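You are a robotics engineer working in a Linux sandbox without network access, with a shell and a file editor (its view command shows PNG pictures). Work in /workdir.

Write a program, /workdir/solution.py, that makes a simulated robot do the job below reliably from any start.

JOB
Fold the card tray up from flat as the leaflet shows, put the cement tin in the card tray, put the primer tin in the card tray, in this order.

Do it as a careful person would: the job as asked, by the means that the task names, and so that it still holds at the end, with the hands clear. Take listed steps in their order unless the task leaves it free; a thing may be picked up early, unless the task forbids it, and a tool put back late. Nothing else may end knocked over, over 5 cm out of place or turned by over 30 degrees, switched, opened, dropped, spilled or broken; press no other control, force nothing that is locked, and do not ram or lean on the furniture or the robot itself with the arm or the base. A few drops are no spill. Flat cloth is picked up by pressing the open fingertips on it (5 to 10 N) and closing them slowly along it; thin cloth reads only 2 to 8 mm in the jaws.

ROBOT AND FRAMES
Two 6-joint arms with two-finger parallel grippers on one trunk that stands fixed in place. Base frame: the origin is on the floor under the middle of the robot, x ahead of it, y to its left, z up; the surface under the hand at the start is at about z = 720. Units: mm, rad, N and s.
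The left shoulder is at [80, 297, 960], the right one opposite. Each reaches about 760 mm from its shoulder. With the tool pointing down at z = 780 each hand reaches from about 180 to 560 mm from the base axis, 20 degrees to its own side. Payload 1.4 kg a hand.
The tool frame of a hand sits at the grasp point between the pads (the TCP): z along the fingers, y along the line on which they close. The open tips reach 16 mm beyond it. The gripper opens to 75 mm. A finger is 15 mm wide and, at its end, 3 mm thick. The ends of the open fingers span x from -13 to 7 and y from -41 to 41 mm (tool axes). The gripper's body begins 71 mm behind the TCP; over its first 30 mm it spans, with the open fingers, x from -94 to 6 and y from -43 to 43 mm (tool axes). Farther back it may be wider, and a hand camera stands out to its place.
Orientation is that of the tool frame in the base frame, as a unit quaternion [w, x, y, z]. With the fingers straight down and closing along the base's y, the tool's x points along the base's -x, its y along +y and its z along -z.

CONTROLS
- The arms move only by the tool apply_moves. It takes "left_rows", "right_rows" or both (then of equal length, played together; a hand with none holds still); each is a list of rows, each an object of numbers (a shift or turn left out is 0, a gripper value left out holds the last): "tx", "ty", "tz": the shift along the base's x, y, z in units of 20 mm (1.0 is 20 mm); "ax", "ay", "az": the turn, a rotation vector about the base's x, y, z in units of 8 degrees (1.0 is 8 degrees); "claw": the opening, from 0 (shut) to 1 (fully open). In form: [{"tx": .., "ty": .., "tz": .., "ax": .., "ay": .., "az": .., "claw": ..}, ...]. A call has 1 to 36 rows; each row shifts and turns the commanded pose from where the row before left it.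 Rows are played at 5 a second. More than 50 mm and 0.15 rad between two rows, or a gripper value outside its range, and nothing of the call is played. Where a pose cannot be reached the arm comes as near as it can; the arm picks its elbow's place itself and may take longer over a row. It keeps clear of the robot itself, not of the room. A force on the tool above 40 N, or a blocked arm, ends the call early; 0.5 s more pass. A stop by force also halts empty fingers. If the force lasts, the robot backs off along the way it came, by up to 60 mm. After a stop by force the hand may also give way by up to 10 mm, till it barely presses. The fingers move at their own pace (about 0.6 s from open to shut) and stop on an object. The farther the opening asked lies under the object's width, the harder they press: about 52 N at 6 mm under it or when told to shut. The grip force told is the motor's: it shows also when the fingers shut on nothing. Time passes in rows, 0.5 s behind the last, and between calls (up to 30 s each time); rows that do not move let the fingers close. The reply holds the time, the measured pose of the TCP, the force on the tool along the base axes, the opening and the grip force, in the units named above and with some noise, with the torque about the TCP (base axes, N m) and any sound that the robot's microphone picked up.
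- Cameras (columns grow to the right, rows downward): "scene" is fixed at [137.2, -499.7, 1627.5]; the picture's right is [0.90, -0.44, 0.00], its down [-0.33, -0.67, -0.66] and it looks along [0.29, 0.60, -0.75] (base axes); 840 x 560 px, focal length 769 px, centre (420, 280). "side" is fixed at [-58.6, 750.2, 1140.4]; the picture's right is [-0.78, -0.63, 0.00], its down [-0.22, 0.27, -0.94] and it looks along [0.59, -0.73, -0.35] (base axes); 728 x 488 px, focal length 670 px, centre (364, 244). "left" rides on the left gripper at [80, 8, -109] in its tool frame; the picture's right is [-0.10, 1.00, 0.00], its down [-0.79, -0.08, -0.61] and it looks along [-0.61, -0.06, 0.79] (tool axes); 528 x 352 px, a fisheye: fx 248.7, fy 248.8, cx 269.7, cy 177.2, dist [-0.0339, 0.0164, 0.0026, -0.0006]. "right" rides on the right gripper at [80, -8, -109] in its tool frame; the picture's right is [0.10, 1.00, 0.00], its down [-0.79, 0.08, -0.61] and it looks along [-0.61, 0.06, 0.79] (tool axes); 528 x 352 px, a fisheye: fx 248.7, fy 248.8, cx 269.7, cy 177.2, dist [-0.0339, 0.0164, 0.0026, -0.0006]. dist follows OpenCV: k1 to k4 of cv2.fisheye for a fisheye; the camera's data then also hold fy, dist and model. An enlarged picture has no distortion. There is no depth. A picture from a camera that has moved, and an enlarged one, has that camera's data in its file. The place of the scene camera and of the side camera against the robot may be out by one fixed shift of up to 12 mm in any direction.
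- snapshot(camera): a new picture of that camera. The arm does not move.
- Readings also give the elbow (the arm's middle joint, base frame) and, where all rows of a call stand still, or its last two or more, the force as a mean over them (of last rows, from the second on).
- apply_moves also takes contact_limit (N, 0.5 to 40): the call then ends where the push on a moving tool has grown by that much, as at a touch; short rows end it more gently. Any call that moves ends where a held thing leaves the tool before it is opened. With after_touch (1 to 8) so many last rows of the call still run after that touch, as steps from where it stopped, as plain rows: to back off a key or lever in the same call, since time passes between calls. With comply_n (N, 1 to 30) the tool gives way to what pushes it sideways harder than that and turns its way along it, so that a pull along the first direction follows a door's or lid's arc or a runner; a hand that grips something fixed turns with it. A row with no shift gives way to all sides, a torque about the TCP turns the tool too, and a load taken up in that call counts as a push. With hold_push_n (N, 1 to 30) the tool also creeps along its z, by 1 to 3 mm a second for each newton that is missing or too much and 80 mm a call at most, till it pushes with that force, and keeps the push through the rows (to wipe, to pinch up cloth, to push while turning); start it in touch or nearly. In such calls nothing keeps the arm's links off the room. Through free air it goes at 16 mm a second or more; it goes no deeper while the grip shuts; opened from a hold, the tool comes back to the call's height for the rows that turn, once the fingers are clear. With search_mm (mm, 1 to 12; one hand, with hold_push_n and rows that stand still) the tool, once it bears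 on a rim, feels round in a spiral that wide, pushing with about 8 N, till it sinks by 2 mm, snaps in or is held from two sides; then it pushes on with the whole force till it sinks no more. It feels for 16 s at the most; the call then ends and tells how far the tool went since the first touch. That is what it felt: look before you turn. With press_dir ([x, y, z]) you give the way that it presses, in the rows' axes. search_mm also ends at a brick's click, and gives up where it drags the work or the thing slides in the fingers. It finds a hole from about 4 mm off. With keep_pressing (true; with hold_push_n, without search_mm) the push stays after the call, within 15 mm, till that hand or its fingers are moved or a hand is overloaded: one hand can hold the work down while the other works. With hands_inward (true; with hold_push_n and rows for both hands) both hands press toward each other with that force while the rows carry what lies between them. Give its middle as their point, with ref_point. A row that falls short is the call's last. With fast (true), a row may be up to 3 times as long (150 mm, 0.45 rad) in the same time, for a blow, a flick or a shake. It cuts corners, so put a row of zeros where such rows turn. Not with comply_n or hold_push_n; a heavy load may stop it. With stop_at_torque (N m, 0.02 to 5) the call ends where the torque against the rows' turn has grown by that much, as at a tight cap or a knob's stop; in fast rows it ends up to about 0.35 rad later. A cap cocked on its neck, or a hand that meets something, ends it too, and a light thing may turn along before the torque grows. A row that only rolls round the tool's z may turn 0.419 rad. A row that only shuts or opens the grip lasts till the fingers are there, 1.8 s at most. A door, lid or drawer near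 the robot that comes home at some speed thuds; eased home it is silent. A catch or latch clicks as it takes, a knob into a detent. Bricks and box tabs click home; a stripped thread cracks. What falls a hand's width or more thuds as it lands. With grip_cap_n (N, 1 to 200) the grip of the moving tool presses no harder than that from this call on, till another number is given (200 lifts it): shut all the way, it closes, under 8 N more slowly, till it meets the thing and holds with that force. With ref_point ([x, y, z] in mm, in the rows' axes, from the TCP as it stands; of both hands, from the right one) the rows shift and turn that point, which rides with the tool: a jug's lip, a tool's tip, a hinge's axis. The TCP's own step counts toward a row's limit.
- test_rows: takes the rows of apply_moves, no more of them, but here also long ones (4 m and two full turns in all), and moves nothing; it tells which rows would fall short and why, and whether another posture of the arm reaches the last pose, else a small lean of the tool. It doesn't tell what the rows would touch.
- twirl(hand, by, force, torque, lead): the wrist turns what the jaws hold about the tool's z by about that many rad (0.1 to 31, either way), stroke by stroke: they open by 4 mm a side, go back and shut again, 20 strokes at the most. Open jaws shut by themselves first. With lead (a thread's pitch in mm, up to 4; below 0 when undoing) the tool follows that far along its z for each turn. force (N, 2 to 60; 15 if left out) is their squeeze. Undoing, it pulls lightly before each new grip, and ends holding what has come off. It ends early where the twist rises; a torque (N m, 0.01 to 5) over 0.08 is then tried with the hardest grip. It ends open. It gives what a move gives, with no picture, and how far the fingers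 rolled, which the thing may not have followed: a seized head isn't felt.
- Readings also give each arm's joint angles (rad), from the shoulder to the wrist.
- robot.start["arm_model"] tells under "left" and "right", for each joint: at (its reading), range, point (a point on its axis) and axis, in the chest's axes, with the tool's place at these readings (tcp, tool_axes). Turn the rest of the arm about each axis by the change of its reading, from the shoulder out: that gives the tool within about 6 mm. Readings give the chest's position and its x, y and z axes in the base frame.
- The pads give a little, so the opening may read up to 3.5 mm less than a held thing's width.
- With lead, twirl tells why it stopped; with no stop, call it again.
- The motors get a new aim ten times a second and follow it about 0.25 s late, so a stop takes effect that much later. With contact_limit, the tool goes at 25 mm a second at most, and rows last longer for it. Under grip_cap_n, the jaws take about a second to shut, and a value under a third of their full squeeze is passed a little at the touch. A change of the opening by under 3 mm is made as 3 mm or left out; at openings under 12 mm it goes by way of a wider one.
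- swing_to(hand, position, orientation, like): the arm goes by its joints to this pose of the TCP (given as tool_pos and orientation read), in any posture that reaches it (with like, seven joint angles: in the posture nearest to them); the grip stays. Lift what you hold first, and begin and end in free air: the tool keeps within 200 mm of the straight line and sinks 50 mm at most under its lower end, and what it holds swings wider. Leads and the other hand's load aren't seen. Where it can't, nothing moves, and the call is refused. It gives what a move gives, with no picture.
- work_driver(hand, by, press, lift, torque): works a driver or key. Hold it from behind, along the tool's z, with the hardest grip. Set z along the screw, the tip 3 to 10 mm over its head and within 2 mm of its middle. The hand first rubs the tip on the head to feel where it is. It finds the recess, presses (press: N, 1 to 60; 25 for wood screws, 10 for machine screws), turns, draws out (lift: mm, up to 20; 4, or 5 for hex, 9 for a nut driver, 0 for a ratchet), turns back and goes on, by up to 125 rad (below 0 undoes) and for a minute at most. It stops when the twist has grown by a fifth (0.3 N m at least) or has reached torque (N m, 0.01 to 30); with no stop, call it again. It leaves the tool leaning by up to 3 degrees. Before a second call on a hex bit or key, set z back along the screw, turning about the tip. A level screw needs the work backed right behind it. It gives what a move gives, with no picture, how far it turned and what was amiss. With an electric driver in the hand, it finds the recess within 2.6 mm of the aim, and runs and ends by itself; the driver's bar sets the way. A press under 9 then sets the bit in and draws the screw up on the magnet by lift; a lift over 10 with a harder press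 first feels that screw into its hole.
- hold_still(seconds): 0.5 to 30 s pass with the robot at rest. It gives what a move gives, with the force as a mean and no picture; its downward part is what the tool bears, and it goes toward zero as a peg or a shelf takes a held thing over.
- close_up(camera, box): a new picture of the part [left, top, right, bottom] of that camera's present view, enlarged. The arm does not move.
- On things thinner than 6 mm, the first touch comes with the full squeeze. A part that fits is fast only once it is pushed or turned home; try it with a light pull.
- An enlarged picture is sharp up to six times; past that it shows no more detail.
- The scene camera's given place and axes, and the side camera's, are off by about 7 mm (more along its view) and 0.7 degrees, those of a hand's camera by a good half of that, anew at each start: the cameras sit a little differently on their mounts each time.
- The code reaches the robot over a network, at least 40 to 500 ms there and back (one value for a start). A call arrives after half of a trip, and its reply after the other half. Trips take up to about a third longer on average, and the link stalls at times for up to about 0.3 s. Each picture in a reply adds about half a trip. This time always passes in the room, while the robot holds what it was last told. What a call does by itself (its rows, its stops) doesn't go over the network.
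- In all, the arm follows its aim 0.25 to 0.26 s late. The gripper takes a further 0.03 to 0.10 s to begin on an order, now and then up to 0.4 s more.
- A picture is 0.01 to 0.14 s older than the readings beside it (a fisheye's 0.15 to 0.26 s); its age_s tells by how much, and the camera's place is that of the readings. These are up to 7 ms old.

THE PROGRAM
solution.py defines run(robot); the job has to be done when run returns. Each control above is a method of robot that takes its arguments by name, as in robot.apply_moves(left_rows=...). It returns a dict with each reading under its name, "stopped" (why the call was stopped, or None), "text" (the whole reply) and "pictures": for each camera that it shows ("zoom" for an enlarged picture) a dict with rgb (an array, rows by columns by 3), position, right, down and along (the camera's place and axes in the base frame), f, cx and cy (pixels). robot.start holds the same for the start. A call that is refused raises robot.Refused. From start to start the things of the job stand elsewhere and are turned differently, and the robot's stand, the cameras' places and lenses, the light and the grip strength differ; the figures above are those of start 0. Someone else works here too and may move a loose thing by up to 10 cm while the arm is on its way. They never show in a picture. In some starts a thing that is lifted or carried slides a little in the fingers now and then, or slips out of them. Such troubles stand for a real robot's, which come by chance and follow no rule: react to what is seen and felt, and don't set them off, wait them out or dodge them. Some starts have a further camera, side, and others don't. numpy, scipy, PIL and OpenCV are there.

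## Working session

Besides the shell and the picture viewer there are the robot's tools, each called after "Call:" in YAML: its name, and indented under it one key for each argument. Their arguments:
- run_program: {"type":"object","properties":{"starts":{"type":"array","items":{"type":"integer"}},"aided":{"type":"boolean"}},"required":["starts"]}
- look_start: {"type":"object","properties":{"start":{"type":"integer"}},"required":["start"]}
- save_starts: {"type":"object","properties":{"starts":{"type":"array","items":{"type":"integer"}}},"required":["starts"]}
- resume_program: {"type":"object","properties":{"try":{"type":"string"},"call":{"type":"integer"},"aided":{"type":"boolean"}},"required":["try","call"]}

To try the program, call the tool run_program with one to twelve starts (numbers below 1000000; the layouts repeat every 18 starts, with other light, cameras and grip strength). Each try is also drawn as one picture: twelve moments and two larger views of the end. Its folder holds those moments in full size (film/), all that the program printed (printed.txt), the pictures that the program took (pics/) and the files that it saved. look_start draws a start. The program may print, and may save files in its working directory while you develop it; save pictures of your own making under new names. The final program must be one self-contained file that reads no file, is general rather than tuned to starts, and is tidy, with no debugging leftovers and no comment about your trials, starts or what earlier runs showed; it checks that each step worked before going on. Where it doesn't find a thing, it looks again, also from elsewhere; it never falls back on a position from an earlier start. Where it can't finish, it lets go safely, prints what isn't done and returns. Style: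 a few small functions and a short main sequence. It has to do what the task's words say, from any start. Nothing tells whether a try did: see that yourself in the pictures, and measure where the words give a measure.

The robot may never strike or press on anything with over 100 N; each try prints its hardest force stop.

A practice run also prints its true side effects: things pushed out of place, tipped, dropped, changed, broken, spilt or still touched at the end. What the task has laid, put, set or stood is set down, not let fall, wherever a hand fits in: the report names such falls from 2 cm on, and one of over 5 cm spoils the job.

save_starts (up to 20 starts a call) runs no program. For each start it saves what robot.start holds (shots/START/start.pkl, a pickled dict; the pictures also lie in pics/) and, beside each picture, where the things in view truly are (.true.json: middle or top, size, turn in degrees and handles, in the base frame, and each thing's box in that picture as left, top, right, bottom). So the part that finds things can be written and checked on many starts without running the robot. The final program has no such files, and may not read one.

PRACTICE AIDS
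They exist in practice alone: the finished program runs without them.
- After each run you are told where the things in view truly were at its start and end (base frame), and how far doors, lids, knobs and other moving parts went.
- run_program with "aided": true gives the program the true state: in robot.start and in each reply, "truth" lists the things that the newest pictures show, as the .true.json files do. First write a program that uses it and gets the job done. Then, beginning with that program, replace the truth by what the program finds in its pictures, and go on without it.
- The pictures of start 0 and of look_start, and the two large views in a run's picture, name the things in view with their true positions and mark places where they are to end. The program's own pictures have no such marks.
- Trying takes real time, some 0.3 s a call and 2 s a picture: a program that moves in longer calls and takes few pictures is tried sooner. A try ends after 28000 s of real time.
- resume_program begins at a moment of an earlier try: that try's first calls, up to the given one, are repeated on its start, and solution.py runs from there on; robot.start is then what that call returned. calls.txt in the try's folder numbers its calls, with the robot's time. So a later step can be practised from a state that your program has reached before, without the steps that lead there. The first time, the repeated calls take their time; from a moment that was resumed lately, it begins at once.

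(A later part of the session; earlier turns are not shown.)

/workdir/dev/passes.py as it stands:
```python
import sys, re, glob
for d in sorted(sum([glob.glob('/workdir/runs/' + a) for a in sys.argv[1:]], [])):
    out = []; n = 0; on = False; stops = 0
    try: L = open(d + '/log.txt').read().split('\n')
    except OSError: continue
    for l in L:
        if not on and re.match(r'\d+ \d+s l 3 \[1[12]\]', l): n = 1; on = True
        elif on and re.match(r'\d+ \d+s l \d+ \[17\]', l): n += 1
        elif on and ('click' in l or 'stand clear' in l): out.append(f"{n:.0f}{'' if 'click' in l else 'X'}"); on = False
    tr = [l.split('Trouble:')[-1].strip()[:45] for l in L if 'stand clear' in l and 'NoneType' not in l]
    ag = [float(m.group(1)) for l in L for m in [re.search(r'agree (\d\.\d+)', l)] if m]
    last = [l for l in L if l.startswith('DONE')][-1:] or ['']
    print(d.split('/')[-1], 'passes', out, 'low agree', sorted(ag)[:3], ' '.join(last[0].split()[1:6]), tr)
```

Call:
run_program:
  starts: [108,100,101,102,103,104,105,106]

```text
start 108: the program ran to its end; ended at 747 s after 405 calls; force stops 0; side effects: none; picture: runs/069_start108/film.png
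truly, at the start (base frame, mm): card tray middle [538.0, 239.0, 721.0], turned -98.0 degrees; cement tin middle [449.0, -167.0, 764.0], turned 1.0 degrees; card tray inside top [542.0, 238.0, 723.0], turned -98.0 degrees; primer tin middle [446.0, -67.0, 764.0], turned 1.0 degrees; blue t-shirt middle [564.0, -406.0, 765.0], its own corners (two of the hem, then the upper outer ends) [[663.0, -450.0, 722.0], [630.0, -431.0, 721.0], [660.0, -366.0, 750.0], [661.0, -381.0, 724.0]], the middle of its top edge [505.0, -384.0, 798.0], 12% lying open; card tray front wall middle [463.0, 249.0, 721.0], turned to -0.0 degrees (shut 90.0, open 0.0); card tray right front ear middle [447.0, 123.0, 721.0], turned to 0.0 degrees (shut 90.0, open 0.0); card tray left front ear middle [483.0, 375.0, 721.0], turned to 0.0 degrees (shut 90.0, open 0.0); card tray right outer wall middle [519.0, 107.0, 721.0], turned to 0.0 degrees (shut 90.0, open 0.0); card tray right wall top middle [515.0, 80.0, 721.0], turned to -0.0 degrees (shut 90.0, open 0.0); card tray right inner wall middle [511.0, 54.0, 721.0], turned to -0.0 degrees (shut 90.0, open 0.0); card tray left outer wall middle [557.0, 370.0, 721.0], turned to 0.0 degrees (shut 90.0, open 0.0); card tray back wall middle [613.0, 228.0, 721.0], turned to -0.0 degrees (shut 90.0, open 0.0); card tray right back ear middle [593.0, 102.0, 721.0], turned to 0.0 degrees (shut 90.0, open 0.0); card tray left wall top middle [561.0, 397.0, 721.0], turned to -0.0 degrees (shut 90.0, open 0.0); card tray left inner wall middle [565.0, 423.0, 721.0], turned to -0.0 degrees (shut 90.0, open 0.0)
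truly, at the end (base frame, mm): card tray middle [424.0, 192.0, 721.0], turned -80.0 degrees; cement tin middle [418.0, 219.0, 758.0], turned 39.0 degrees; card tray inside top [427.0, 193.0, 723.0], turned -80.0 degrees; primer tin middle [430.0, 137.0, 758.0], turned 21.0 degrees; card tray left wall top middle [405.0, 296.0, 769.0], turned to 91.6 degrees (shut 90.0, open 0.0); tin board middle [447.0, -117.0, 724.0], turned 1.0 degrees; card tray left outer wall middle [404.0, 299.0, 746.0], turned to 89.4 degrees (shut 90.0, open 0.0); card tray left front ear middle [376.0, 290.0, 744.0], turned to 89.4 degrees (shut 90.0, open 0.0); card tray left inner wall middle [406.0, 292.0, 746.0], turned to 87.5 degrees (shut 90.0, open 0.0); card tray left back ear middle [434.0, 301.0, 744.0], turned to 89.4 degrees (shut 90.0, open 0.0); card tray right wall top middle [442.0, 88.0, 769.0], turned to 90.0 degrees (shut 90.0, open 0.0); card tray right front ear middle [413.0, 83.0, 744.0], turned to 89.4 degrees (shut 90.0, open 0.0); card tray right outer wall middle [443.0, 85.0, 746.0], turned to 89.4 degrees (shut 90.0, open 0.0); card tray right inner wall middle [441.0, 92.0, 746.0], turned to 89.2 degrees (shut 90.0, open 0.0); card tray right back ear middle [471.0, 94.0, 744.0], turned to 89.4 degrees (shut 90.0, open 0.0); card tray front wall middle [373.0, 183.0, 746.0], turned to 89.5 degrees (shut 90.0, open 0.0)
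truly, parts that move: card tray front wall turns from 90 (shut) to 0 (open) degrees: -0 at the start, -0 to 139.1 on the way, 89.5 at the end; card tray right front ear turns from 90 (shut) to 0 (open) degrees: 0 at the start, -3.9 to 153.6 on the way, 89.4 at the end; card tray left front ear turns from 90 (shut) to 0 (open) degrees: 0 at the start, -6.8 to 154.6 on the way, 89.4 at the end; card tray right outer wall turns from 90 (shut) to 0 (open) degrees: 0 at the start, -2.1 to 90.6 on the way, 89.4 at the end; card tray right wall top turns from 90 (shut) to 0 (open) degrees: -0 at the start, -0 to 96.9 on the way, 90 at the end; card tray right inner wall turns from 90 (shut) to 0 (open) degrees: -0 at the start, -0 to 109.6 on the way, 89.2 at the end; card tray left outer wall turns from 90 (shut) to 0 (open) degrees: 0 at the start, 0 to 90.6 on the way, 89.4 at the end; card tray back wall turns from 90 (shut) to 0 (open) degrees: -0 at the start, -0 to 126.6 on the way, 89.3 at the end

start 100: the program ran to its end; ended at 680 s after 382 calls; force stops 0; side effects: none; picture: runs/069_start100/film.png
truly, at the start (base frame, mm): card tray middle [383.0, 128.0, 721.0], turned -105.0 degrees; cement tin middle [565.0, -157.0, 764.0], turned 85.0 degrees; card tray inside top [387.0, 127.0, 723.0], turned -105.0 degrees; primer tin middle [466.0, -148.0, 764.0], turned 85.0 degrees; card tray right inner wall middle [336.0, -52.0, 721.0], turned to -0.0 degrees (shut 90.0, open 0.0); card tray right wall top middle [343.0, -26.0, 721.0], turned to -0.0 degrees (shut 90.0, open 0.0); card tray right outer wall middle [349.0, 0.0, 721.0], turned to 0.0 degrees (shut 90.0, open 0.0); card tray right front ear middle [279.0, 24.0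, 721.0], turned to 0.0 degrees (shut 90.0, open 0.0); card tray right back ear middle [423.0, -13.0, 721.0], turned to 0.0 degrees (shut 90.0, open 0.0); card tray front wall middle [309.0, 147.0, 721.0], turned to -0.0 degrees (shut 90.0, open 0.0); card tray left front ear middle [343.0, 270.0, 721.0], turned to 0.0 degrees (shut 90.0, open 0.0); tin board middle [516.0, -152.0, 724.0], turned 85.0 degrees; card tray left outer wall middle [416.0, 257.0, 721.0], turned to 0.0 degrees (shut 90.0, open 0.0); card tray left wall top middle [423.0, 283.0, 721.0], turned to -0.0 degrees (shut 90.0, open 0.0); card tray back wall middle [456.0, 109.0, 721.0], turned to -0.0 degrees (shut 90.0, open 0.0); card tray left inner wall middle [430.0, 309.0, 721.0], turned to -0.0 degrees (shut 90.0, open 0.0)
truly, at the end (base frame, mm): card tray middle [358.0, 186.0, 721.0], turned -80.0 degrees; cement tin middle [352.0, 208.0, 758.0], turned 120.0 degrees; card tray inside top [362.0, 187.0, 723.0], turned -80.0 degrees; primer tin middle [369.0, 129.0, 758.0], turned 119.0 degrees; card tray left wall top middle [340.0, 290.0, 769.0], turned to 92.0 degrees (shut 90.0, open 0.0); card tray left outer wall middle [339.0, 293.0, 746.0], turned to 89.4 degrees (shut 90.0, open 0.0); card tray left inner wall middle [340.0, 286.0, 746.0], turned to 87.2 degrees (shut 90.0, open 0.0); tin board middle [516.0, -152.0, 724.0], turned 85.0 degrees; card tray right wall top middle [376.0, 83.0, 769.0], turned to 91.7 degrees (shut 90.0, open 0.0); card tray right front ear middle [347.0, 78.0, 744.0], turned to 89.4 degrees (shut 90.0, open 0.0); card tray right outer wall middle [377.0, 79.0, 746.0], turned to 89.4 degrees (shut 90.0, open 0.0); card tray right inner wall middle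 [376.0, 86.0, 746.0], turned to 87.4 degrees (shut 90.0, open 0.0); card tray right back ear middle [406.0, 88.0, 744.0], turned to 89.4 degrees (shut 90.0, open 0.0); card tray back wall middle [409.0, 195.0, 746.0], turned to 89.3 degrees (shut 90.0, open 0.0); card tray front wall middle [307.0, 177.0, 746.0], turned to 89.3 degrees (shut 90.0, open 0.0); low wooden stool middle [613.0, 750.0, 790.0], turned -93.0 degrees
truly, parts that move: card tray right inner wall turns from 90 (shut) to 0 (open) degrees: -0 at the start, -0 to 111.5 on the way, 87.4 at the end; card tray right wall top turns from 90 (shut) to 0 (open) degrees: -0 at the start, -0 to 99.4 on the way, 91.7 at the end; card tray right outer wall turns from 90 (shut) to 0 (open) degrees: 0 at the start, -1 to 90.7 on the way, 89.4 at the end; card tray right front ear turns from 90 (shut) to 0 (open) degrees: 0 at the start, -3.3 to 154.2 on the way, 89.4 at the end; card tray right back ear turns from 90 (shut) to 0 (open) degrees: 0 at the start, -0.1 to 153.4 on the way, 89.4 at the end; card tray front wall turns from 90 (shut) to 0 (open) degrees: -0 at the start, -0 to 138.9 on the way, 89.3 at the end; card tray left front ear turns from 90 (shut) to 0 (open) degrees: 0 at the start, -5.3 to 154.5 on the way, 89.4 at the end; card tray left outer wall turns from 90 (shut) to 0 (open) degrees: 0 at the start, -0.1 to 90.6 on the way, 89.4 at the end

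start 101: the program ran to its end; ended at 735 s after 398 calls; force stops 0; side effects: none; picture: runs/069_start101/film.png
truly, at the start (base frame, mm): card tray middle [466.0, 311.0, 721.0], turned -99.0 degrees; cement tin middle [520.0, -46.0, 764.0], turned -71.0 degrees; card tray inside top [470.0, 310.0, 723.0], turned -99.0 degrees; primer tin middle [614.0, -14.0, 764.0], turned -71.0 degrees; blue t-shirt middle [513.0, -356.0, 765.0], its own corners (two of the hem, then the upper outer ends) [[613.0, -400.0, 722.0], [580.0, -381.0, 721.0], [610.0, -316.0, 750.0], [610.0, -331.0, 724.0]], the middle of its top edge [455.0, -334.0, 798.0], 12% lying open; card tray left front ear middle [412.0, 448.0, 721.0], turned to 0.0 degrees (shut 90.0, open 0.0); card tray front wall middle [391.0, 322.0, 721.0], turned to -0.0 degrees (shut 90.0, open 0.0); card tray left wall top middle [490.0, 469.0, 721.0], turned to -0.0 degrees (shut 90.0, open 0.0); card tray left inner wall middle [494.0, 495.0, 721.0], turned to -0.0 degrees (shut 90.0, open 0.0); card tray left outer wall middle [486.0, 442.0, 721.0], turned to 0.0 degrees (shut 90.0, open 0.0); card tray right front ear middle [373.0, 197.0, 721.0], turned to 0.0 degrees (shut 90.0, open 0.0)
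truly, at the end (base frame, mm): card tray middle [378.0, 193.0, 721.0], turned -78.0 degrees; cement tin middle [372.0, 221.0, 758.0], turned -40.0 degrees; card tray inside top [382.0, 194.0, 723.0], turned -78.0 degrees; primer tin middle [389.0, 141.0, 758.0], turned -44.0 degrees; card tray left wall top middle [357.0, 296.0, 769.0], turned to 92.0 degrees (shut 90.0, open 0.0); card tray left outer wall middle [357.0, 300.0, 746.0], turned to 89.4 degrees (shut 90.0, open 0.0); card tray left back ear middle [386.0, 302.0, 744.0], turned to 89.4 degrees (shut 90.0, open 0.0); card tray left inner wall middle [358.0, 293.0, 746.0], turned to 87.1 degrees (shut 90.0, open 0.0); card tray right wall top middle [400.0, 90.0, 769.0], turned to 90.6 degrees (shut 90.0, open 0.0); card tray right front ear middle [371.0, 84.0, 744.0], turned to 89.4 degrees (shut 90.0, open 0.0); card tray right outer wall middle [400.0, 87.0, 746.0], turned to 89.4 degrees (shut 90.0, open 0.0); card tray right inner wall middle [399.0, 94.0, 746.0], turned to 88.6 degrees (shut 90.0, open 0.0); card tray right back ear middle [429.0, 96.0, 744.0], turned to 89.4 degrees (shut 90.0, open 0.0); blue t-shirt middle [513.0, -356.0, 765.0], its own corners (two of the hem, then the upper outer ends) [[613.0, -400.0, 722.0], [580.0, -381.0, 721.0], [610.0, -316.0, 750.0], [610.0, -331.0, 724.0]], the middle of its top edge [455.0, -334.0, 798.0], 12% lying open; tin board middle [567.0, -30.0, 724.0], turned -71.0 degrees; card tray back wall middle [429.0, 204.0, 746.0], turned to 89.3 degrees (shut 90.0, open 0.0)
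truly, parts that move: card tray left front ear turns from 90 (shut) to 0 (open) degrees: 0 at the start, -7.1 to 153.9 on the way, 89.4 at the end; card tray front wall turns from 90 (shut) to 0 (open) degrees: -0 at the start, -0 to 139.4 on the way, 89.3 at the end; card tray left wall top turns from 90 (shut) to 0 (open) degrees: -0 at the start, -0 to 99.7 on the way, 92 at the end; card tray left inner wall turns from 90 (shut) to 0 (open) degrees: -0 at the start, -0 to 111.7 on the way, 87.1 at the end; card tray left outer wall turns from 90 (shut) to 0 (open) degrees: 0 at the start, 0 to 90.6 on the way, 89.4 at the end; card tray right front ear turns from 90 (shut) to 0 (open) degrees: 0 at the start, -4.2 to 149.8 on the way, 89.4 at the end; card tray right outer wall turns from 90 (shut) to 0 (open) degrees: 0 at the start, -1.5 to 90.6 on the way, 89.4 at the end; card tray right wall top turns from 90 (shut) to 0 (open) degrees: -0 at the start, -0 to 99.7 on the way, 90.6 at the end

start 102: the program ran to its end; ended at 718 s after 401 calls; force stops 0; side effects: none; picture: runs/069_start102/film.png
truly, at the start (base frame, mm): card tray middle [483.0, 283.0, 721.0], turned -82.0 degrees; cement tin middle [483.0, -102.0, 764.0], turned -25.0 degrees; card tray inside top [487.0, 284.0, 723.0], turned -82.0 degrees; primer tin middle [526.0, -12.0, 764.0], turned -25.0 degrees; blue t-shirt middle [513.0, -356.0, 765.0], its own corners (two of the hem, then the upper outer ends) [[613.0, -400.0, 722.0], [580.0, -381.0, 721.0], [610.0, -316.0, 750.0], [610.0, -331.0, 724.0]], the middle of its top edge [455.0, -334.0, 798.0], 12% lying open; card tray left front ear middle [391.0, 398.0, 721.0], turned to 0.0 degrees (shut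 90.0, open 0.0); card tray left inner wall middle [456.0, 468.0, 721.0], turned to -0.0 degrees (shut 90.0, open 0.0); card tray left wall top middle [460.0, 441.0, 721.0], turned to -0.0 degrees (shut 90.0, open 0.0); card tray left outer wall middle [464.0, 414.0, 721.0], turned to 0.0 degrees (shut 90.0, open 0.0); card tray left back ear middle [538.0, 420.0, 721.0], turned to 0.0 degrees (shut 90.0, open 0.0); card tray front wall middle [408.0, 272.0, 721.0], turned to -0.0 degrees (shut 90.0, open 0.0)
truly, at the end (base frame, mm): card tray middle [375.0, 192.0, 721.0], turned -80.0 degrees; cement tin middle [372.0, 225.0, 758.0], turned 10.0 degrees; card tray inside top [379.0, 193.0, 723.0], turned -80.0 degrees; primer tin middle [383.0, 139.0, 758.0], turned -3.0 degrees; card tray left wall top middle [357.0, 296.0, 769.0], turned to 92.0 degrees (shut 90.0, open 0.0); card tray left outer wall middle [357.0, 299.0, 746.0], turned to 89.4 degrees (shut 90.0, open 0.0); card tray left inner wall middle [358.0, 292.0, 746.0], turned to 87.1 degrees (shut 90.0, open 0.0); card tray left back ear middle [386.0, 301.0, 744.0], turned to 89.4 degrees (shut 90.0, open 0.0); tin board middle [504.0, -57.0, 724.0], turned -25.0 degrees; card tray right wall top middle [393.0, 89.0, 769.0], turned to 90.5 degrees (shut 90.0, open 0.0); card tray right outer wall middle [394.0, 85.0, 746.0], turned to 89.4 degrees (shut 90.0, open 0.0); card tray right inner wall middle [393.0, 92.0, 746.0], turned to 88.6 degrees (shut 90.0, open 0.0); card tray right back ear middle [423.0, 94.0, 744.0], turned to 89.4 degrees (shut 90.0, open 0.0); blue t-shirt middle [513.0, -356.0, 765.0], its own corners (two of the hem, then the upper outer ends) [[613.0, -400.0, 722.0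], [580.0, -381.0, 721.0], [610.0, -316.0, 750.0], [610.0, -331.0, 724.0]], the middle of its top edge [455.0, -334.0, 798.0], 12% lying open; card tray front wall middle [324.0, 183.0, 746.0], turned to 89.2 degrees (shut 90.0, open 0.0); card tray back wall middle [426.0, 201.0, 746.0], turned to 89.3 degrees (shut 90.0, open 0.0)
truly, parts that move: card tray left front ear turns from 90 (shut) to 0 (open) degrees: 0 at the start, -6.5 to 152.9 on the way, 89.4 at the end; card tray left inner wall turns from 90 (shut) to 0 (open) degrees: -0 at the start, -0 to 110.8 on the way, 87.1 at the end; card tray left wall top turns from 90 (shut) to 0 (open) degrees: -0 at the start, -0 to 99.7 on the way, 92 at the end; card tray left outer wall turns from 90 (shut) to 0 (open) degrees: 0 at the start, 0 to 90.6 on the way, 89.4 at the end; card tray left back ear turns from 90 (shut) to 0 (open) degrees: 0 at the start, -0.5 to 151.8 on the way, 89.4 at the end; card tray front wall turns from 90 (shut) to 0 (open) degrees: -0 at the start, -0 to 139.2 on the way, 89.2 at the end; card tray right front ear turns from 90 (shut) to 0 (open) degrees: 0 at the start, -3.8 to 153.6 on the way, 89.4 at the end; card tray right outer wall turns from 90 (shut) to 0 (open) degrees: 0 at the start, -2 to 90.6 on the way, 89.4 at the end

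start 103: the program ran to its end; ended at 715 s after 371 calls; force stops 0; side effects: none; picture: runs/069_start103/film.png
truly, at the start (base frame, mm): card tray middle [442.0, 273.0, 721.0], turned -95.0 degrees; cement tin middle [483.0, -54.0, 764.0], turned -116.0 degrees; card tray inside top [446.0, 273.0, 723.0], turned -95.0 degrees; primer tin middle [573.0, -97.0, 764.0], turned -116.0 degrees; card tray front wall middle [367.0, 279.0, 721.0], turned to -0.0 degrees (shut 90.0, open 0.0); card tray left front ear middle [378.0, 406.0, 721.0], turned to 0.0 degrees (shut 90.0, open 0.0); blue t-shirt middle [463.0, -406.0, 765.0], its own corners (two of the hem, then the upper outer ends) [[563.0, -450.0, 722.0], [530.0, -431.0, 721.0], [560.0, -366.0, 750.0], [560.0, -381.0, 724.0]], the middle of its top edge [405.0, -384.0, 798.0], 12% lying open; card tray right front ear middle [358.0, 152.0, 721.0], turned to 0.0 degrees (shut 90.0, open 0.0); card tray left outer wall middle [452.0, 405.0, 721.0], turned to 0.0 degrees (shut 90.0, open 0.0); card tray left wall top middle [455.0, 433.0, 721.0], turned to -0.0 degrees (shut 90.0, open 0.0); card tray right outer wall middle [432.0, 141.0, 721.0], turned to 0.0 degrees (shut 90.0, open 0.0); card tray back wall middle [517.0, 267.0, 721.0], turned to -0.0 degrees (shut 90.0, open 0.0); card tray left inner wall middle [457.0, 459.0, 721.0], turned to -0.0 degrees (shut 90.0, open 0.0); card tray right wall top middle [429.0, 114.0, 721.0], turned to -0.0 degrees (shut 90.0, open 0.0); card tray left back ear middle [526.0, 394.0, 721.0], turned to 0.0 degrees (shut 90.0, open 0.0); card tray right inner wall middle [427.0, 87.0, 721.0], turned to -0.0 degrees (shut 90.0, open 0.0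)
truly, at the end (base frame, mm): card tray middle [356.0, 189.0, 721.0], turned -80.0 degrees; cement tin middle [347.0, 208.0, 758.0], turned -86.0 degrees; card tray inside top [360.0, 190.0, 723.0], turned -80.0 degrees; primer tin middle [362.0, 134.0, 758.0], turned -83.0 degrees; card tray left wall top middle [337.0, 293.0, 769.0], turned to 92.2 degrees (shut 90.0, open 0.0); card tray left outer wall middle [337.0, 296.0, 746.0], turned to 89.4 degrees (shut 90.0, open 0.0); card tray left back ear middle [367.0, 298.0, 744.0], turned to 89.4 degrees (shut 90.0, open 0.0); card tray left inner wall middle [338.0, 289.0, 746.0], turned to 87.0 degrees (shut 90.0, open 0.0); card tray left front ear middle [308.0, 287.0, 744.0], turned to 89.4 degrees (shut 90.0, open 0.0); card tray right wall top middle [375.0, 86.0, 769.0], turned to 91.2 degrees (shut 90.0, open 0.0); card tray right front ear middle [346.0, 80.0, 744.0], turned to 89.4 degrees (shut 90.0, open 0.0); tin board middle [528.0, -75.0, 724.0], turned -116.0 degrees; card tray right outer wall middle [375.0, 82.0, 746.0], turned to 89.4 degrees (shut 90.0, open 0.0); card tray right inner wall middle [374.0, 89.0, 746.0], turned to 88.0 degrees (shut 90.0, open 0.0); card tray right back ear middle [404.0, 91.0, 744.0], turned to 89.4 degrees (shut 90.0, open 0.0); card tray back wall middle [407.0, 198.0, 746.0], turned to 89.4 degrees (shut 90.0, open 0.0)
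truly, parts that move: card tray front wall turns from 90 (shut) to 0 (open) degrees: -0 at the start, -0 to 139.4 on the way, 89.3 at the end; card tray left front ear turns from 90 (shut) to 0 (open) degrees: 0 at the start, -6.8 to 153 on the way, 89.4 at the end; card tray right front ear turns from 90 (shut) to 0 (open) degrees: 0 at the start, -4.1 to 152.6 on the way, 89.4 at the end; card tray left outer wall turns from 90 (shut) to 0 (open) degrees: 0 at the start, 0 to 90.6 on the way, 89.4 at the end; card tray left wall top turns from 90 (shut) to 0 (open) degrees: -0 at the start, -0 to 99.7 on the way, 92.2 at the end; card tray right outer wall turns from 90 (shut) to 0 (open) degrees: 0 at the start, -1.6 to 90.6 on the way, 89.4 at the end; card tray back wall turns from 90 (shut) to 0 (open) degrees: -0 at the start, -0 to 125.9 on the way, 89.4 at the end; card tray left inner wall turns from 90 (shut) to 0 (open) degrees: -0 at the start, -0 to 99.3 on the way, 87 at the end

start 104: the program ran to its end; ended at 731 s after 371 calls; force stops 0; side effects: none; picture: runs/069_start104/film.png
truly, at the start (base frame, mm): card tray middle [377.0, 121.0, 721.0], turned -110.0 degrees; cement tin middle [530.0, -112.0, 764.0], turned 99.0 degrees; card tray inside top [380.0, 120.0, 723.0], turned -110.0 degrees; primer tin middle [432.0, -128.0, 764.0], turned 99.0 degrees; card tray front wall middle [306.0, 147.0, 721.0], turned to -0.0 degrees (shut 90.0, open 0.0); card tray left front ear middle [351.0, 266.0, 721.0], turned to 0.0 degrees (shut 90.0, open 0.0); card tray left outer wall middle [422.0, 246.0, 721.0], turned to 0.0 degrees (shut 90.0, open 0.0); card tray back wall middle [448.0, 95.0, 721.0], turned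 to -0.0 degrees (shut 90.0, open 0.0); card tray left wall top middle [432.0, 271.0, 721.0], turned to -0.0 degrees (shut 90.0, open 0.0); card tray left back ear middle [490.0, 215.0, 721.0], turned to 0.0 degrees (shut 90.0, open 0.0); card tray left inner wall middle [441.0, 296.0, 721.0], turned to -0.0 degrees (shut 90.0, open 0.0); card tray right front ear middle [263.0, 27.0, 721.0], turned to 0.0 degrees (shut 90.0, open 0.0); card tray right outer wall middle [331.0, -3.0, 721.0], turned to 0.0 degrees (shut 90.0, open 0.0); card tray right back ear middle [403.0, -23.0, 721.0], turned to 0.0 degrees (shut 90.0, open 0.0); card tray right wall top middle [322.0, -29.0, 721.0], turned to -0.0 degrees (shut 90.0, open 0.0); card tray right inner wall middle [313.0, -54.0, 721.0], turned to -0.0 degrees (shut 90.0, open 0.0)
truly, at the end (base frame, mm): card tray middle [351.0, 191.0, 721.0], turned -79.0 degrees; cement tin middle [346.0, 222.0, 758.0], turned 129.0 degrees; card tray inside top [355.0, 192.0, 723.0], turned -79.0 degrees; primer tin middle [361.0, 137.0, 758.0], turned 131.0 degrees; card tray left wall top middle [331.0, 295.0, 769.0], turned to 92.2 degrees (shut 90.0, open 0.0); card tray left outer wall middle [330.0, 298.0, 746.0], turned to 89.4 degrees (shut 90.0, open 0.0); card tray left inner wall middle [331.0, 291.0, 746.0], turned to 87.0 degrees (shut 90.0, open 0.0); tin board middle [481.0, -120.0, 724.0], turned 99.0 degrees; card tray right wall top middle [371.0, 88.0, 769.0], turned to 90.7 degrees (shut 90.0, open 0.0); card tray right outer wall middle [372.0, 85.0, 746.0], turned to 89.4 degrees (shut 90.0, open 0.0); card tray right inner wall middle [370.0, 92.0, 746.0], turned to 88.5 degrees (shut 90.0, open 0.0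); card tray right back ear middle [400.0, 94.0, 744.0], turned to 89.4 degrees (shut 90.0, open 0.0); card tray back wall middle [402.0, 201.0, 746.0], turned to 89.4 degrees (shut 90.0, open 0.0); card tray front wall middle [300.0, 181.0, 746.0], turned to 89.3 degrees (shut 90.0, open 0.0); blue t-shirt middle [463.0, -456.0, 765.0], its own corners (two of the hem, then the upper outer ends) [[563.0, -500.0, 722.0], [530.0, -481.0, 721.0], [560.0, -416.0, 750.0], [560.0, -431.0, 724.0]], the middle of its top edge [405.0, -434.0, 798.0], 12% lying open
truly, parts that move: card tray front wall turns from 90 (shut) to 0 (open) degrees: -0 at the start, -0 to 139.5 on the way, 89.3 at the end; card tray left front ear turns from 90 (shut) to 0 (open) degrees: 0 at the start, -6.6 to 154.3 on the way, 89.4 at the end; card tray left outer wall turns from 90 (shut) to 0 (open) degrees: 0 at the start, 0 to 90.6 on the way, 89.4 at the end; card tray back wall turns from 90 (shut) to 0 (open) degrees: -0 at the start, -0 to 125.4 on the way, 89.4 at the end; card tray left wall top turns from 90 (shut) to 0 (open) degrees: -0 at the start, -0 to 99.6 on the way, 92.2 at the end; card tray left back ear turns from 90 (shut) to 0 (open) degrees: 0 at the start, -0.5 to 149.9 on the way, 89.4 at the end; card tray left inner wall turns from 90 (shut) to 0 (open) degrees: -0 at the start, -0 to 99 on the way, 87 at the end; card tray right front ear turns from 90 (shut) to 0 (open) degrees: 0 at the start, -4 to 152.9 on the way, 89.4 at the end

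start 105: the program ran to its end; ended at 744 s after 389 calls; force stops 0; side effects: none; picture: runs/069_start105/film.png
truly, at the start (base frame, mm): card tray middle [382.0, 384.0, 721.0], turned 106.0 degrees; cement tin middle [346.0, -28.0, 764.0], turned -100.0 degrees; card tray inside top [378.0, 383.0, 723.0], turned 106.0 degrees; primer tin middle [445.0, -45.0, 764.0], turned -100.0 degrees; blue t-shirt middle [463.0, -356.0, 765.0], its own corners (two of the hem, then the upper outer ends) [[563.0, -400.0, 722.0], [530.0, -381.0, 721.0], [560.0, -316.0, 750.0], [560.0, -331.0, 724.0]], the middle of its top edge [405.0, -334.0, 798.0], 12% lying open; card tray back wall middle [309.0, 363.0, 721.0], turned to -0.0 degrees (shut 90.0, open 0.0); card tray right back ear middle [276.0, 486.0, 721.0], turned to 0.0 degrees (shut 90.0, open 0.0); card tray right outer wall middle [346.0, 511.0, 721.0], turned to 0.0 degrees (shut 90.0, open 0.0); card tray right wall top middle [339.0, 538.0, 721.0], turned to -0.0 degrees (shut 90.0, open 0.0); card tray front wall middle [455.0, 404.0, 721.0], turned to -0.0 degrees (shut 90.0, open 0.0); card tray left back ear middle [344.0, 242.0, 721.0], turned to 0.0 degrees (shut 90.0, open 0.0); card tray right inner wall middle [332.0, 563.0, 721.0], turned to -0.0 degrees (shut 90.0, open 0.0); card tray right front ear middle [419.0, 526.0, 721.0], turned to 0.0 degrees (shut 90.0, open 0.0); card tray left outer wall middle [417.0, 256.0, 721.0], turned to 0.0 degrees (shut 90.0, open 0.0); card tray left wall top middle [424.0, 230.0, 721.0], turned to -0.0 degrees (shut 90.0, open 0.0); card tray left front ear middle [487.0, 281.0, 721.0], turned to 0.0 degrees (shut 90.0, open 0.0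)
truly, at the end (base frame, mm): card tray middle [357.0, 190.0, 721.0], turned 100.0 degrees; cement tin middle [349.0, 211.0, 758.0], turned -83.0 degrees; card tray inside top [353.0, 190.0, 723.0], turned 100.0 degrees; primer tin middle [363.0, 135.0, 758.0], turned -78.0 degrees; card tray right wall top middle [338.0, 294.0, 769.0], turned to 91.9 degrees (shut 90.0, open 0.0); tin board middle [396.0, -36.0, 724.0], turned -100.0 degrees; card tray right outer wall middle [338.0, 297.0, 746.0], turned to 89.4 degrees (shut 90.0, open 0.0); card tray right front ear middle [367.0, 299.0, 744.0], turned to 89.4 degrees (shut 90.0, open 0.0); card tray right inner wall middle [339.0, 290.0, 746.0], turned to 87.2 degrees (shut 90.0, open 0.0); card tray left wall top middle [376.0, 87.0, 769.0], turned to 90.9 degrees (shut 90.0, open 0.0); card tray left back ear middle [347.0, 82.0, 744.0], turned to 89.4 degrees (shut 90.0, open 0.0); card tray left outer wall middle [377.0, 84.0, 746.0], turned to 89.4 degrees (shut 90.0, open 0.0); card tray left inner wall middle [375.0, 91.0, 746.0], turned to 88.2 degrees (shut 90.0, open 0.0); blue t-shirt middle [463.0, -356.0, 765.0], its own corners (two of the hem, then the upper outer ends) [[563.0, -400.0, 722.0], [530.0, -381.0, 721.0], [560.0, -316.0, 750.0], [560.0, -331.0, 724.0]], the middle of its top edge [405.0, -334.0, 798.0], 12% lying open; card tray left front ear middle [405.0, 92.0, 744.0], turned to 89.4 degrees (shut 90.0, open 0.0); card tray front wall middle [408.0, 200.0, 746.0], turned to 89.6 degrees (shut 90.0, open 0.0)
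truly, parts that move: card tray back wall turns from 90 (shut) to 0 (open) degrees: -0 at the start, -0 to 139.4 on the way, 89.3 at the end; card tray right back ear turns from 90 (shut) to 0 (open) degrees: 0 at the start, -6.8 to 154.2 on the way, 89.4 at the end; card tray right outer wall turns from 90 (shut) to 0 (open) degrees: 0 at the start, 0 to 90.6 on the way, 89.4 at the end; card tray right wall top turns from 90 (shut) to 0 (open) degrees: -0 at the start, -0 to 99.9 on the way, 91.9 at the end; card tray front wall turns from 90 (shut) to 0 (open) degrees: -0 at the start, -0 to 126 on the way, 89.6 at the end; card tray left back ear turns from 90 (shut) to 0 (open) degrees: 0 at the start, -4 to 153.1 on the way, 89.4 at the end; card tray right inner wall turns from 90 (shut) to 0 (open) degrees: -0 at the start, -0 to 111.1 on the way, 87.2 at the end; card tray right front ear turns from 90 (shut) to 0 (open) degrees: 0 at the start, -0.6 to 154.3 on the way, 89.4 at the end

start 106: the program ran to its end; ended at 712 s after 400 calls; force stops 0; side effects: none; picture: runs/069_start106/film.png
truly, at the start (base frame, mm): card tray middle [488.0, 136.0, 721.0], turned -65.0 degrees; cement tin middle [533.0, -253.0, 764.0], turned 69.0 degrees; card tray inside top [491.0, 138.0, 723.0], turned -65.0 degrees; primer tin middle [440.0, -217.0, 764.0], turned 69.0 degrees; card tray left front ear middle [367.0, 221.0, 721.0], turned to 0.0 degrees (shut 90.0, open 0.0); card tray front wall middle [419.0, 105.0, 721.0], turned to -0.0 degrees (shut 90.0, open 0.0); card tray left outer wall middle [432.0, 257.0, 721.0], turned to 0.0 degrees (shut 90.0, open 0.0); card tray left wall top middle [421.0, 282.0, 721.0], turned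 to -0.0 degrees (shut 90.0, open 0.0); card tray left inner wall middle [410.0, 306.0, 721.0], turned to -0.0 degrees (shut 90.0, open 0.0); card tray left back ear middle [502.0, 283.0, 721.0], turned to 0.0 degrees (shut 90.0, open 0.0); card tray back wall middle [556.0, 168.0, 721.0], turned to -0.0 degrees (shut 90.0, open 0.0); card tray right front ear middle [473.0, -10.0, 721.0], turned to 0.0 degrees (shut 90.0, open 0.0); card tray right outer wall middle [543.0, 16.0, 721.0], turned to 0.0 degrees (shut 90.0, open 0.0); card tray right wall top middle [555.0, -9.0, 721.0], turned to -0.0 degrees (shut 90.0, open 0.0); card tray right back ear middle [608.0, 52.0, 721.0], turned to 0.0 degrees (shut 90.0, open 0.0); blue t-shirt middle [563.0, -506.0, 765.0], its own corners (two of the hem, then the upper outer ends) [[663.0, -550.0, 722.0], [630.0, -531.0, 721.0], [660.0, -466.0, 750.0], [660.0, -481.0, 724.0]], the middle of its top edge [505.0, -484.0, 798.0], 12% lying open
truly, at the end (base frame, mm): card tray middle [423.0, 192.0, 721.0], turned -80.0 degrees; cement tin middle [418.0, 218.0, 758.0], turned 119.0 degrees; card tray inside top [427.0, 193.0, 723.0], turned -80.0 degrees; primer tin middle [436.0, 141.0, 758.0], turned 107.0 degrees; card tray left wall top middle [404.0, 295.0, 769.0], turned to 92.3 degrees (shut 90.0, open 0.0); card tray left outer wall middle [404.0, 299.0, 746.0], turned to 89.4 degrees (shut 90.0, open 0.0); card tray left front ear middle [375.0, 290.0, 744.0], turned to 89.4 degrees (shut 90.0, open 0.0); card tray left inner wall middle [405.0, 292.0, 746.0], turned to 86.9 degrees (shut 90.0, open 0.0); card tray left back ear middle [433.0, 301.0, 744.0], turned to 89.4 degrees (shut 90.0, open 0.0);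 tin board middle [487.0, -235.0, 724.0], turned 69.0 degrees; card tray right wall top middle [442.0, 88.0, 769.0], turned to 91.3 degrees (shut 90.0, open 0.0); card tray right front ear middle [413.0, 83.0, 744.0], turned to 89.4 degrees (shut 90.0, open 0.0); card tray right outer wall middle [443.0, 85.0, 746.0], turned to 89.4 degrees (shut 90.0, open 0.0); card tray right inner wall middle [442.0, 92.0, 746.0], turned to 87.8 degrees (shut 90.0, open 0.0); card tray right back ear middle [471.0, 94.0, 744.0], turned to 89.4 degrees (shut 90.0, open 0.0); card tray front wall middle [372.0, 183.0, 746.0], turned to 89.6 degrees (shut 90.0, open 0.0)
truly, parts that move: card tray left front ear turns from 90 (shut) to 0 (open) degrees: 0 at the start, -7.5 to 151.3 on the way, 89.4 at the end; card tray front wall turns from 90 (shut) to 0 (open) degrees: -0 at the start, -0 to 139.3 on the way, 89.6 at the end; card tray left outer wall turns from 90 (shut) to 0 (open) degrees: 0 at the start, 0 to 90.6 on the way, 89.4 at the end; card tray left wall top turns from 90 (shut) to 0 (open) degrees: -0 at the start, -0 to 99.7 on the way, 92.3 at the end; card tray left inner wall turns from 90 (shut) to 0 (open) degrees: -0 at the start, -0 to 111.2 on the way, 86.9 at the end; card tray left back ear turns from 90 (shut) to 0 (open) degrees: 0 at the start, -0.4 to 153.3 on the way, 89.4 at the end; card tray back wall turns from 90 (shut) to 0 (open) degrees: -0 at the start, -0 to 126.2 on the way, 89.3 at the end; card tray right front ear turns from 90 (shut) to 0 (open) degrees: 0 at the start, -4.1 to 154.8 on the way, 89.4 at the end
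```

```bash
cd /workdir; cp solution.py dev/sol_069_hooks.py; cp -r src src_ctx10; python3 dev/passes.py '069_*'; grep -h EMPTY runs/069_*/log.txt | sort | uniq -c; cat runs/069_*/printed.txt; for d in runs/069_*; do grep -h "NOTE" $d/log.txt | cut -c1-60 | sort | uniq -c | sort -rn | head -4; done | awk '{$1=""; print}' | sort | uniq -c
```

```text
069_start100 passes ['4', '2'] low agree [0.88, 0.88, 0.89] put_primer_tin True call 378 674s []
069_start101 passes ['3', '3'] low agree [0.82, 0.83, 0.87] put_primer_tin True call 394 729s []
069_start102 passes ['3', '3'] low agree [0.82, 0.89, 0.9] put_primer_tin True call 397 712s []
069_start103 passes ['3', '1'] low agree [0.81, 0.82, 0.86] put_primer_tin True call 367 708s []
069_start104 passes ['3', '1'] low agree [0.84, 0.86, 0.92] put_primer_tin True call 367 724s []
069_start105 passes ['2', '3'] low agree [0.84, 0.85, 0.88] put_primer_tin True call 385 738s []
069_start106 passes ['3', '3'] low agree [0.88, 0.89, 0.9] put_primer_tin True call 396 706s []
069_start108 passes ['3', '3'] low agree [0.9, 0.9, 0.91] put_primer_tin True call 401 741s []
      8 EMPTY SPOT SEEN AS TIN: False
      8  NOTE heard: click
```

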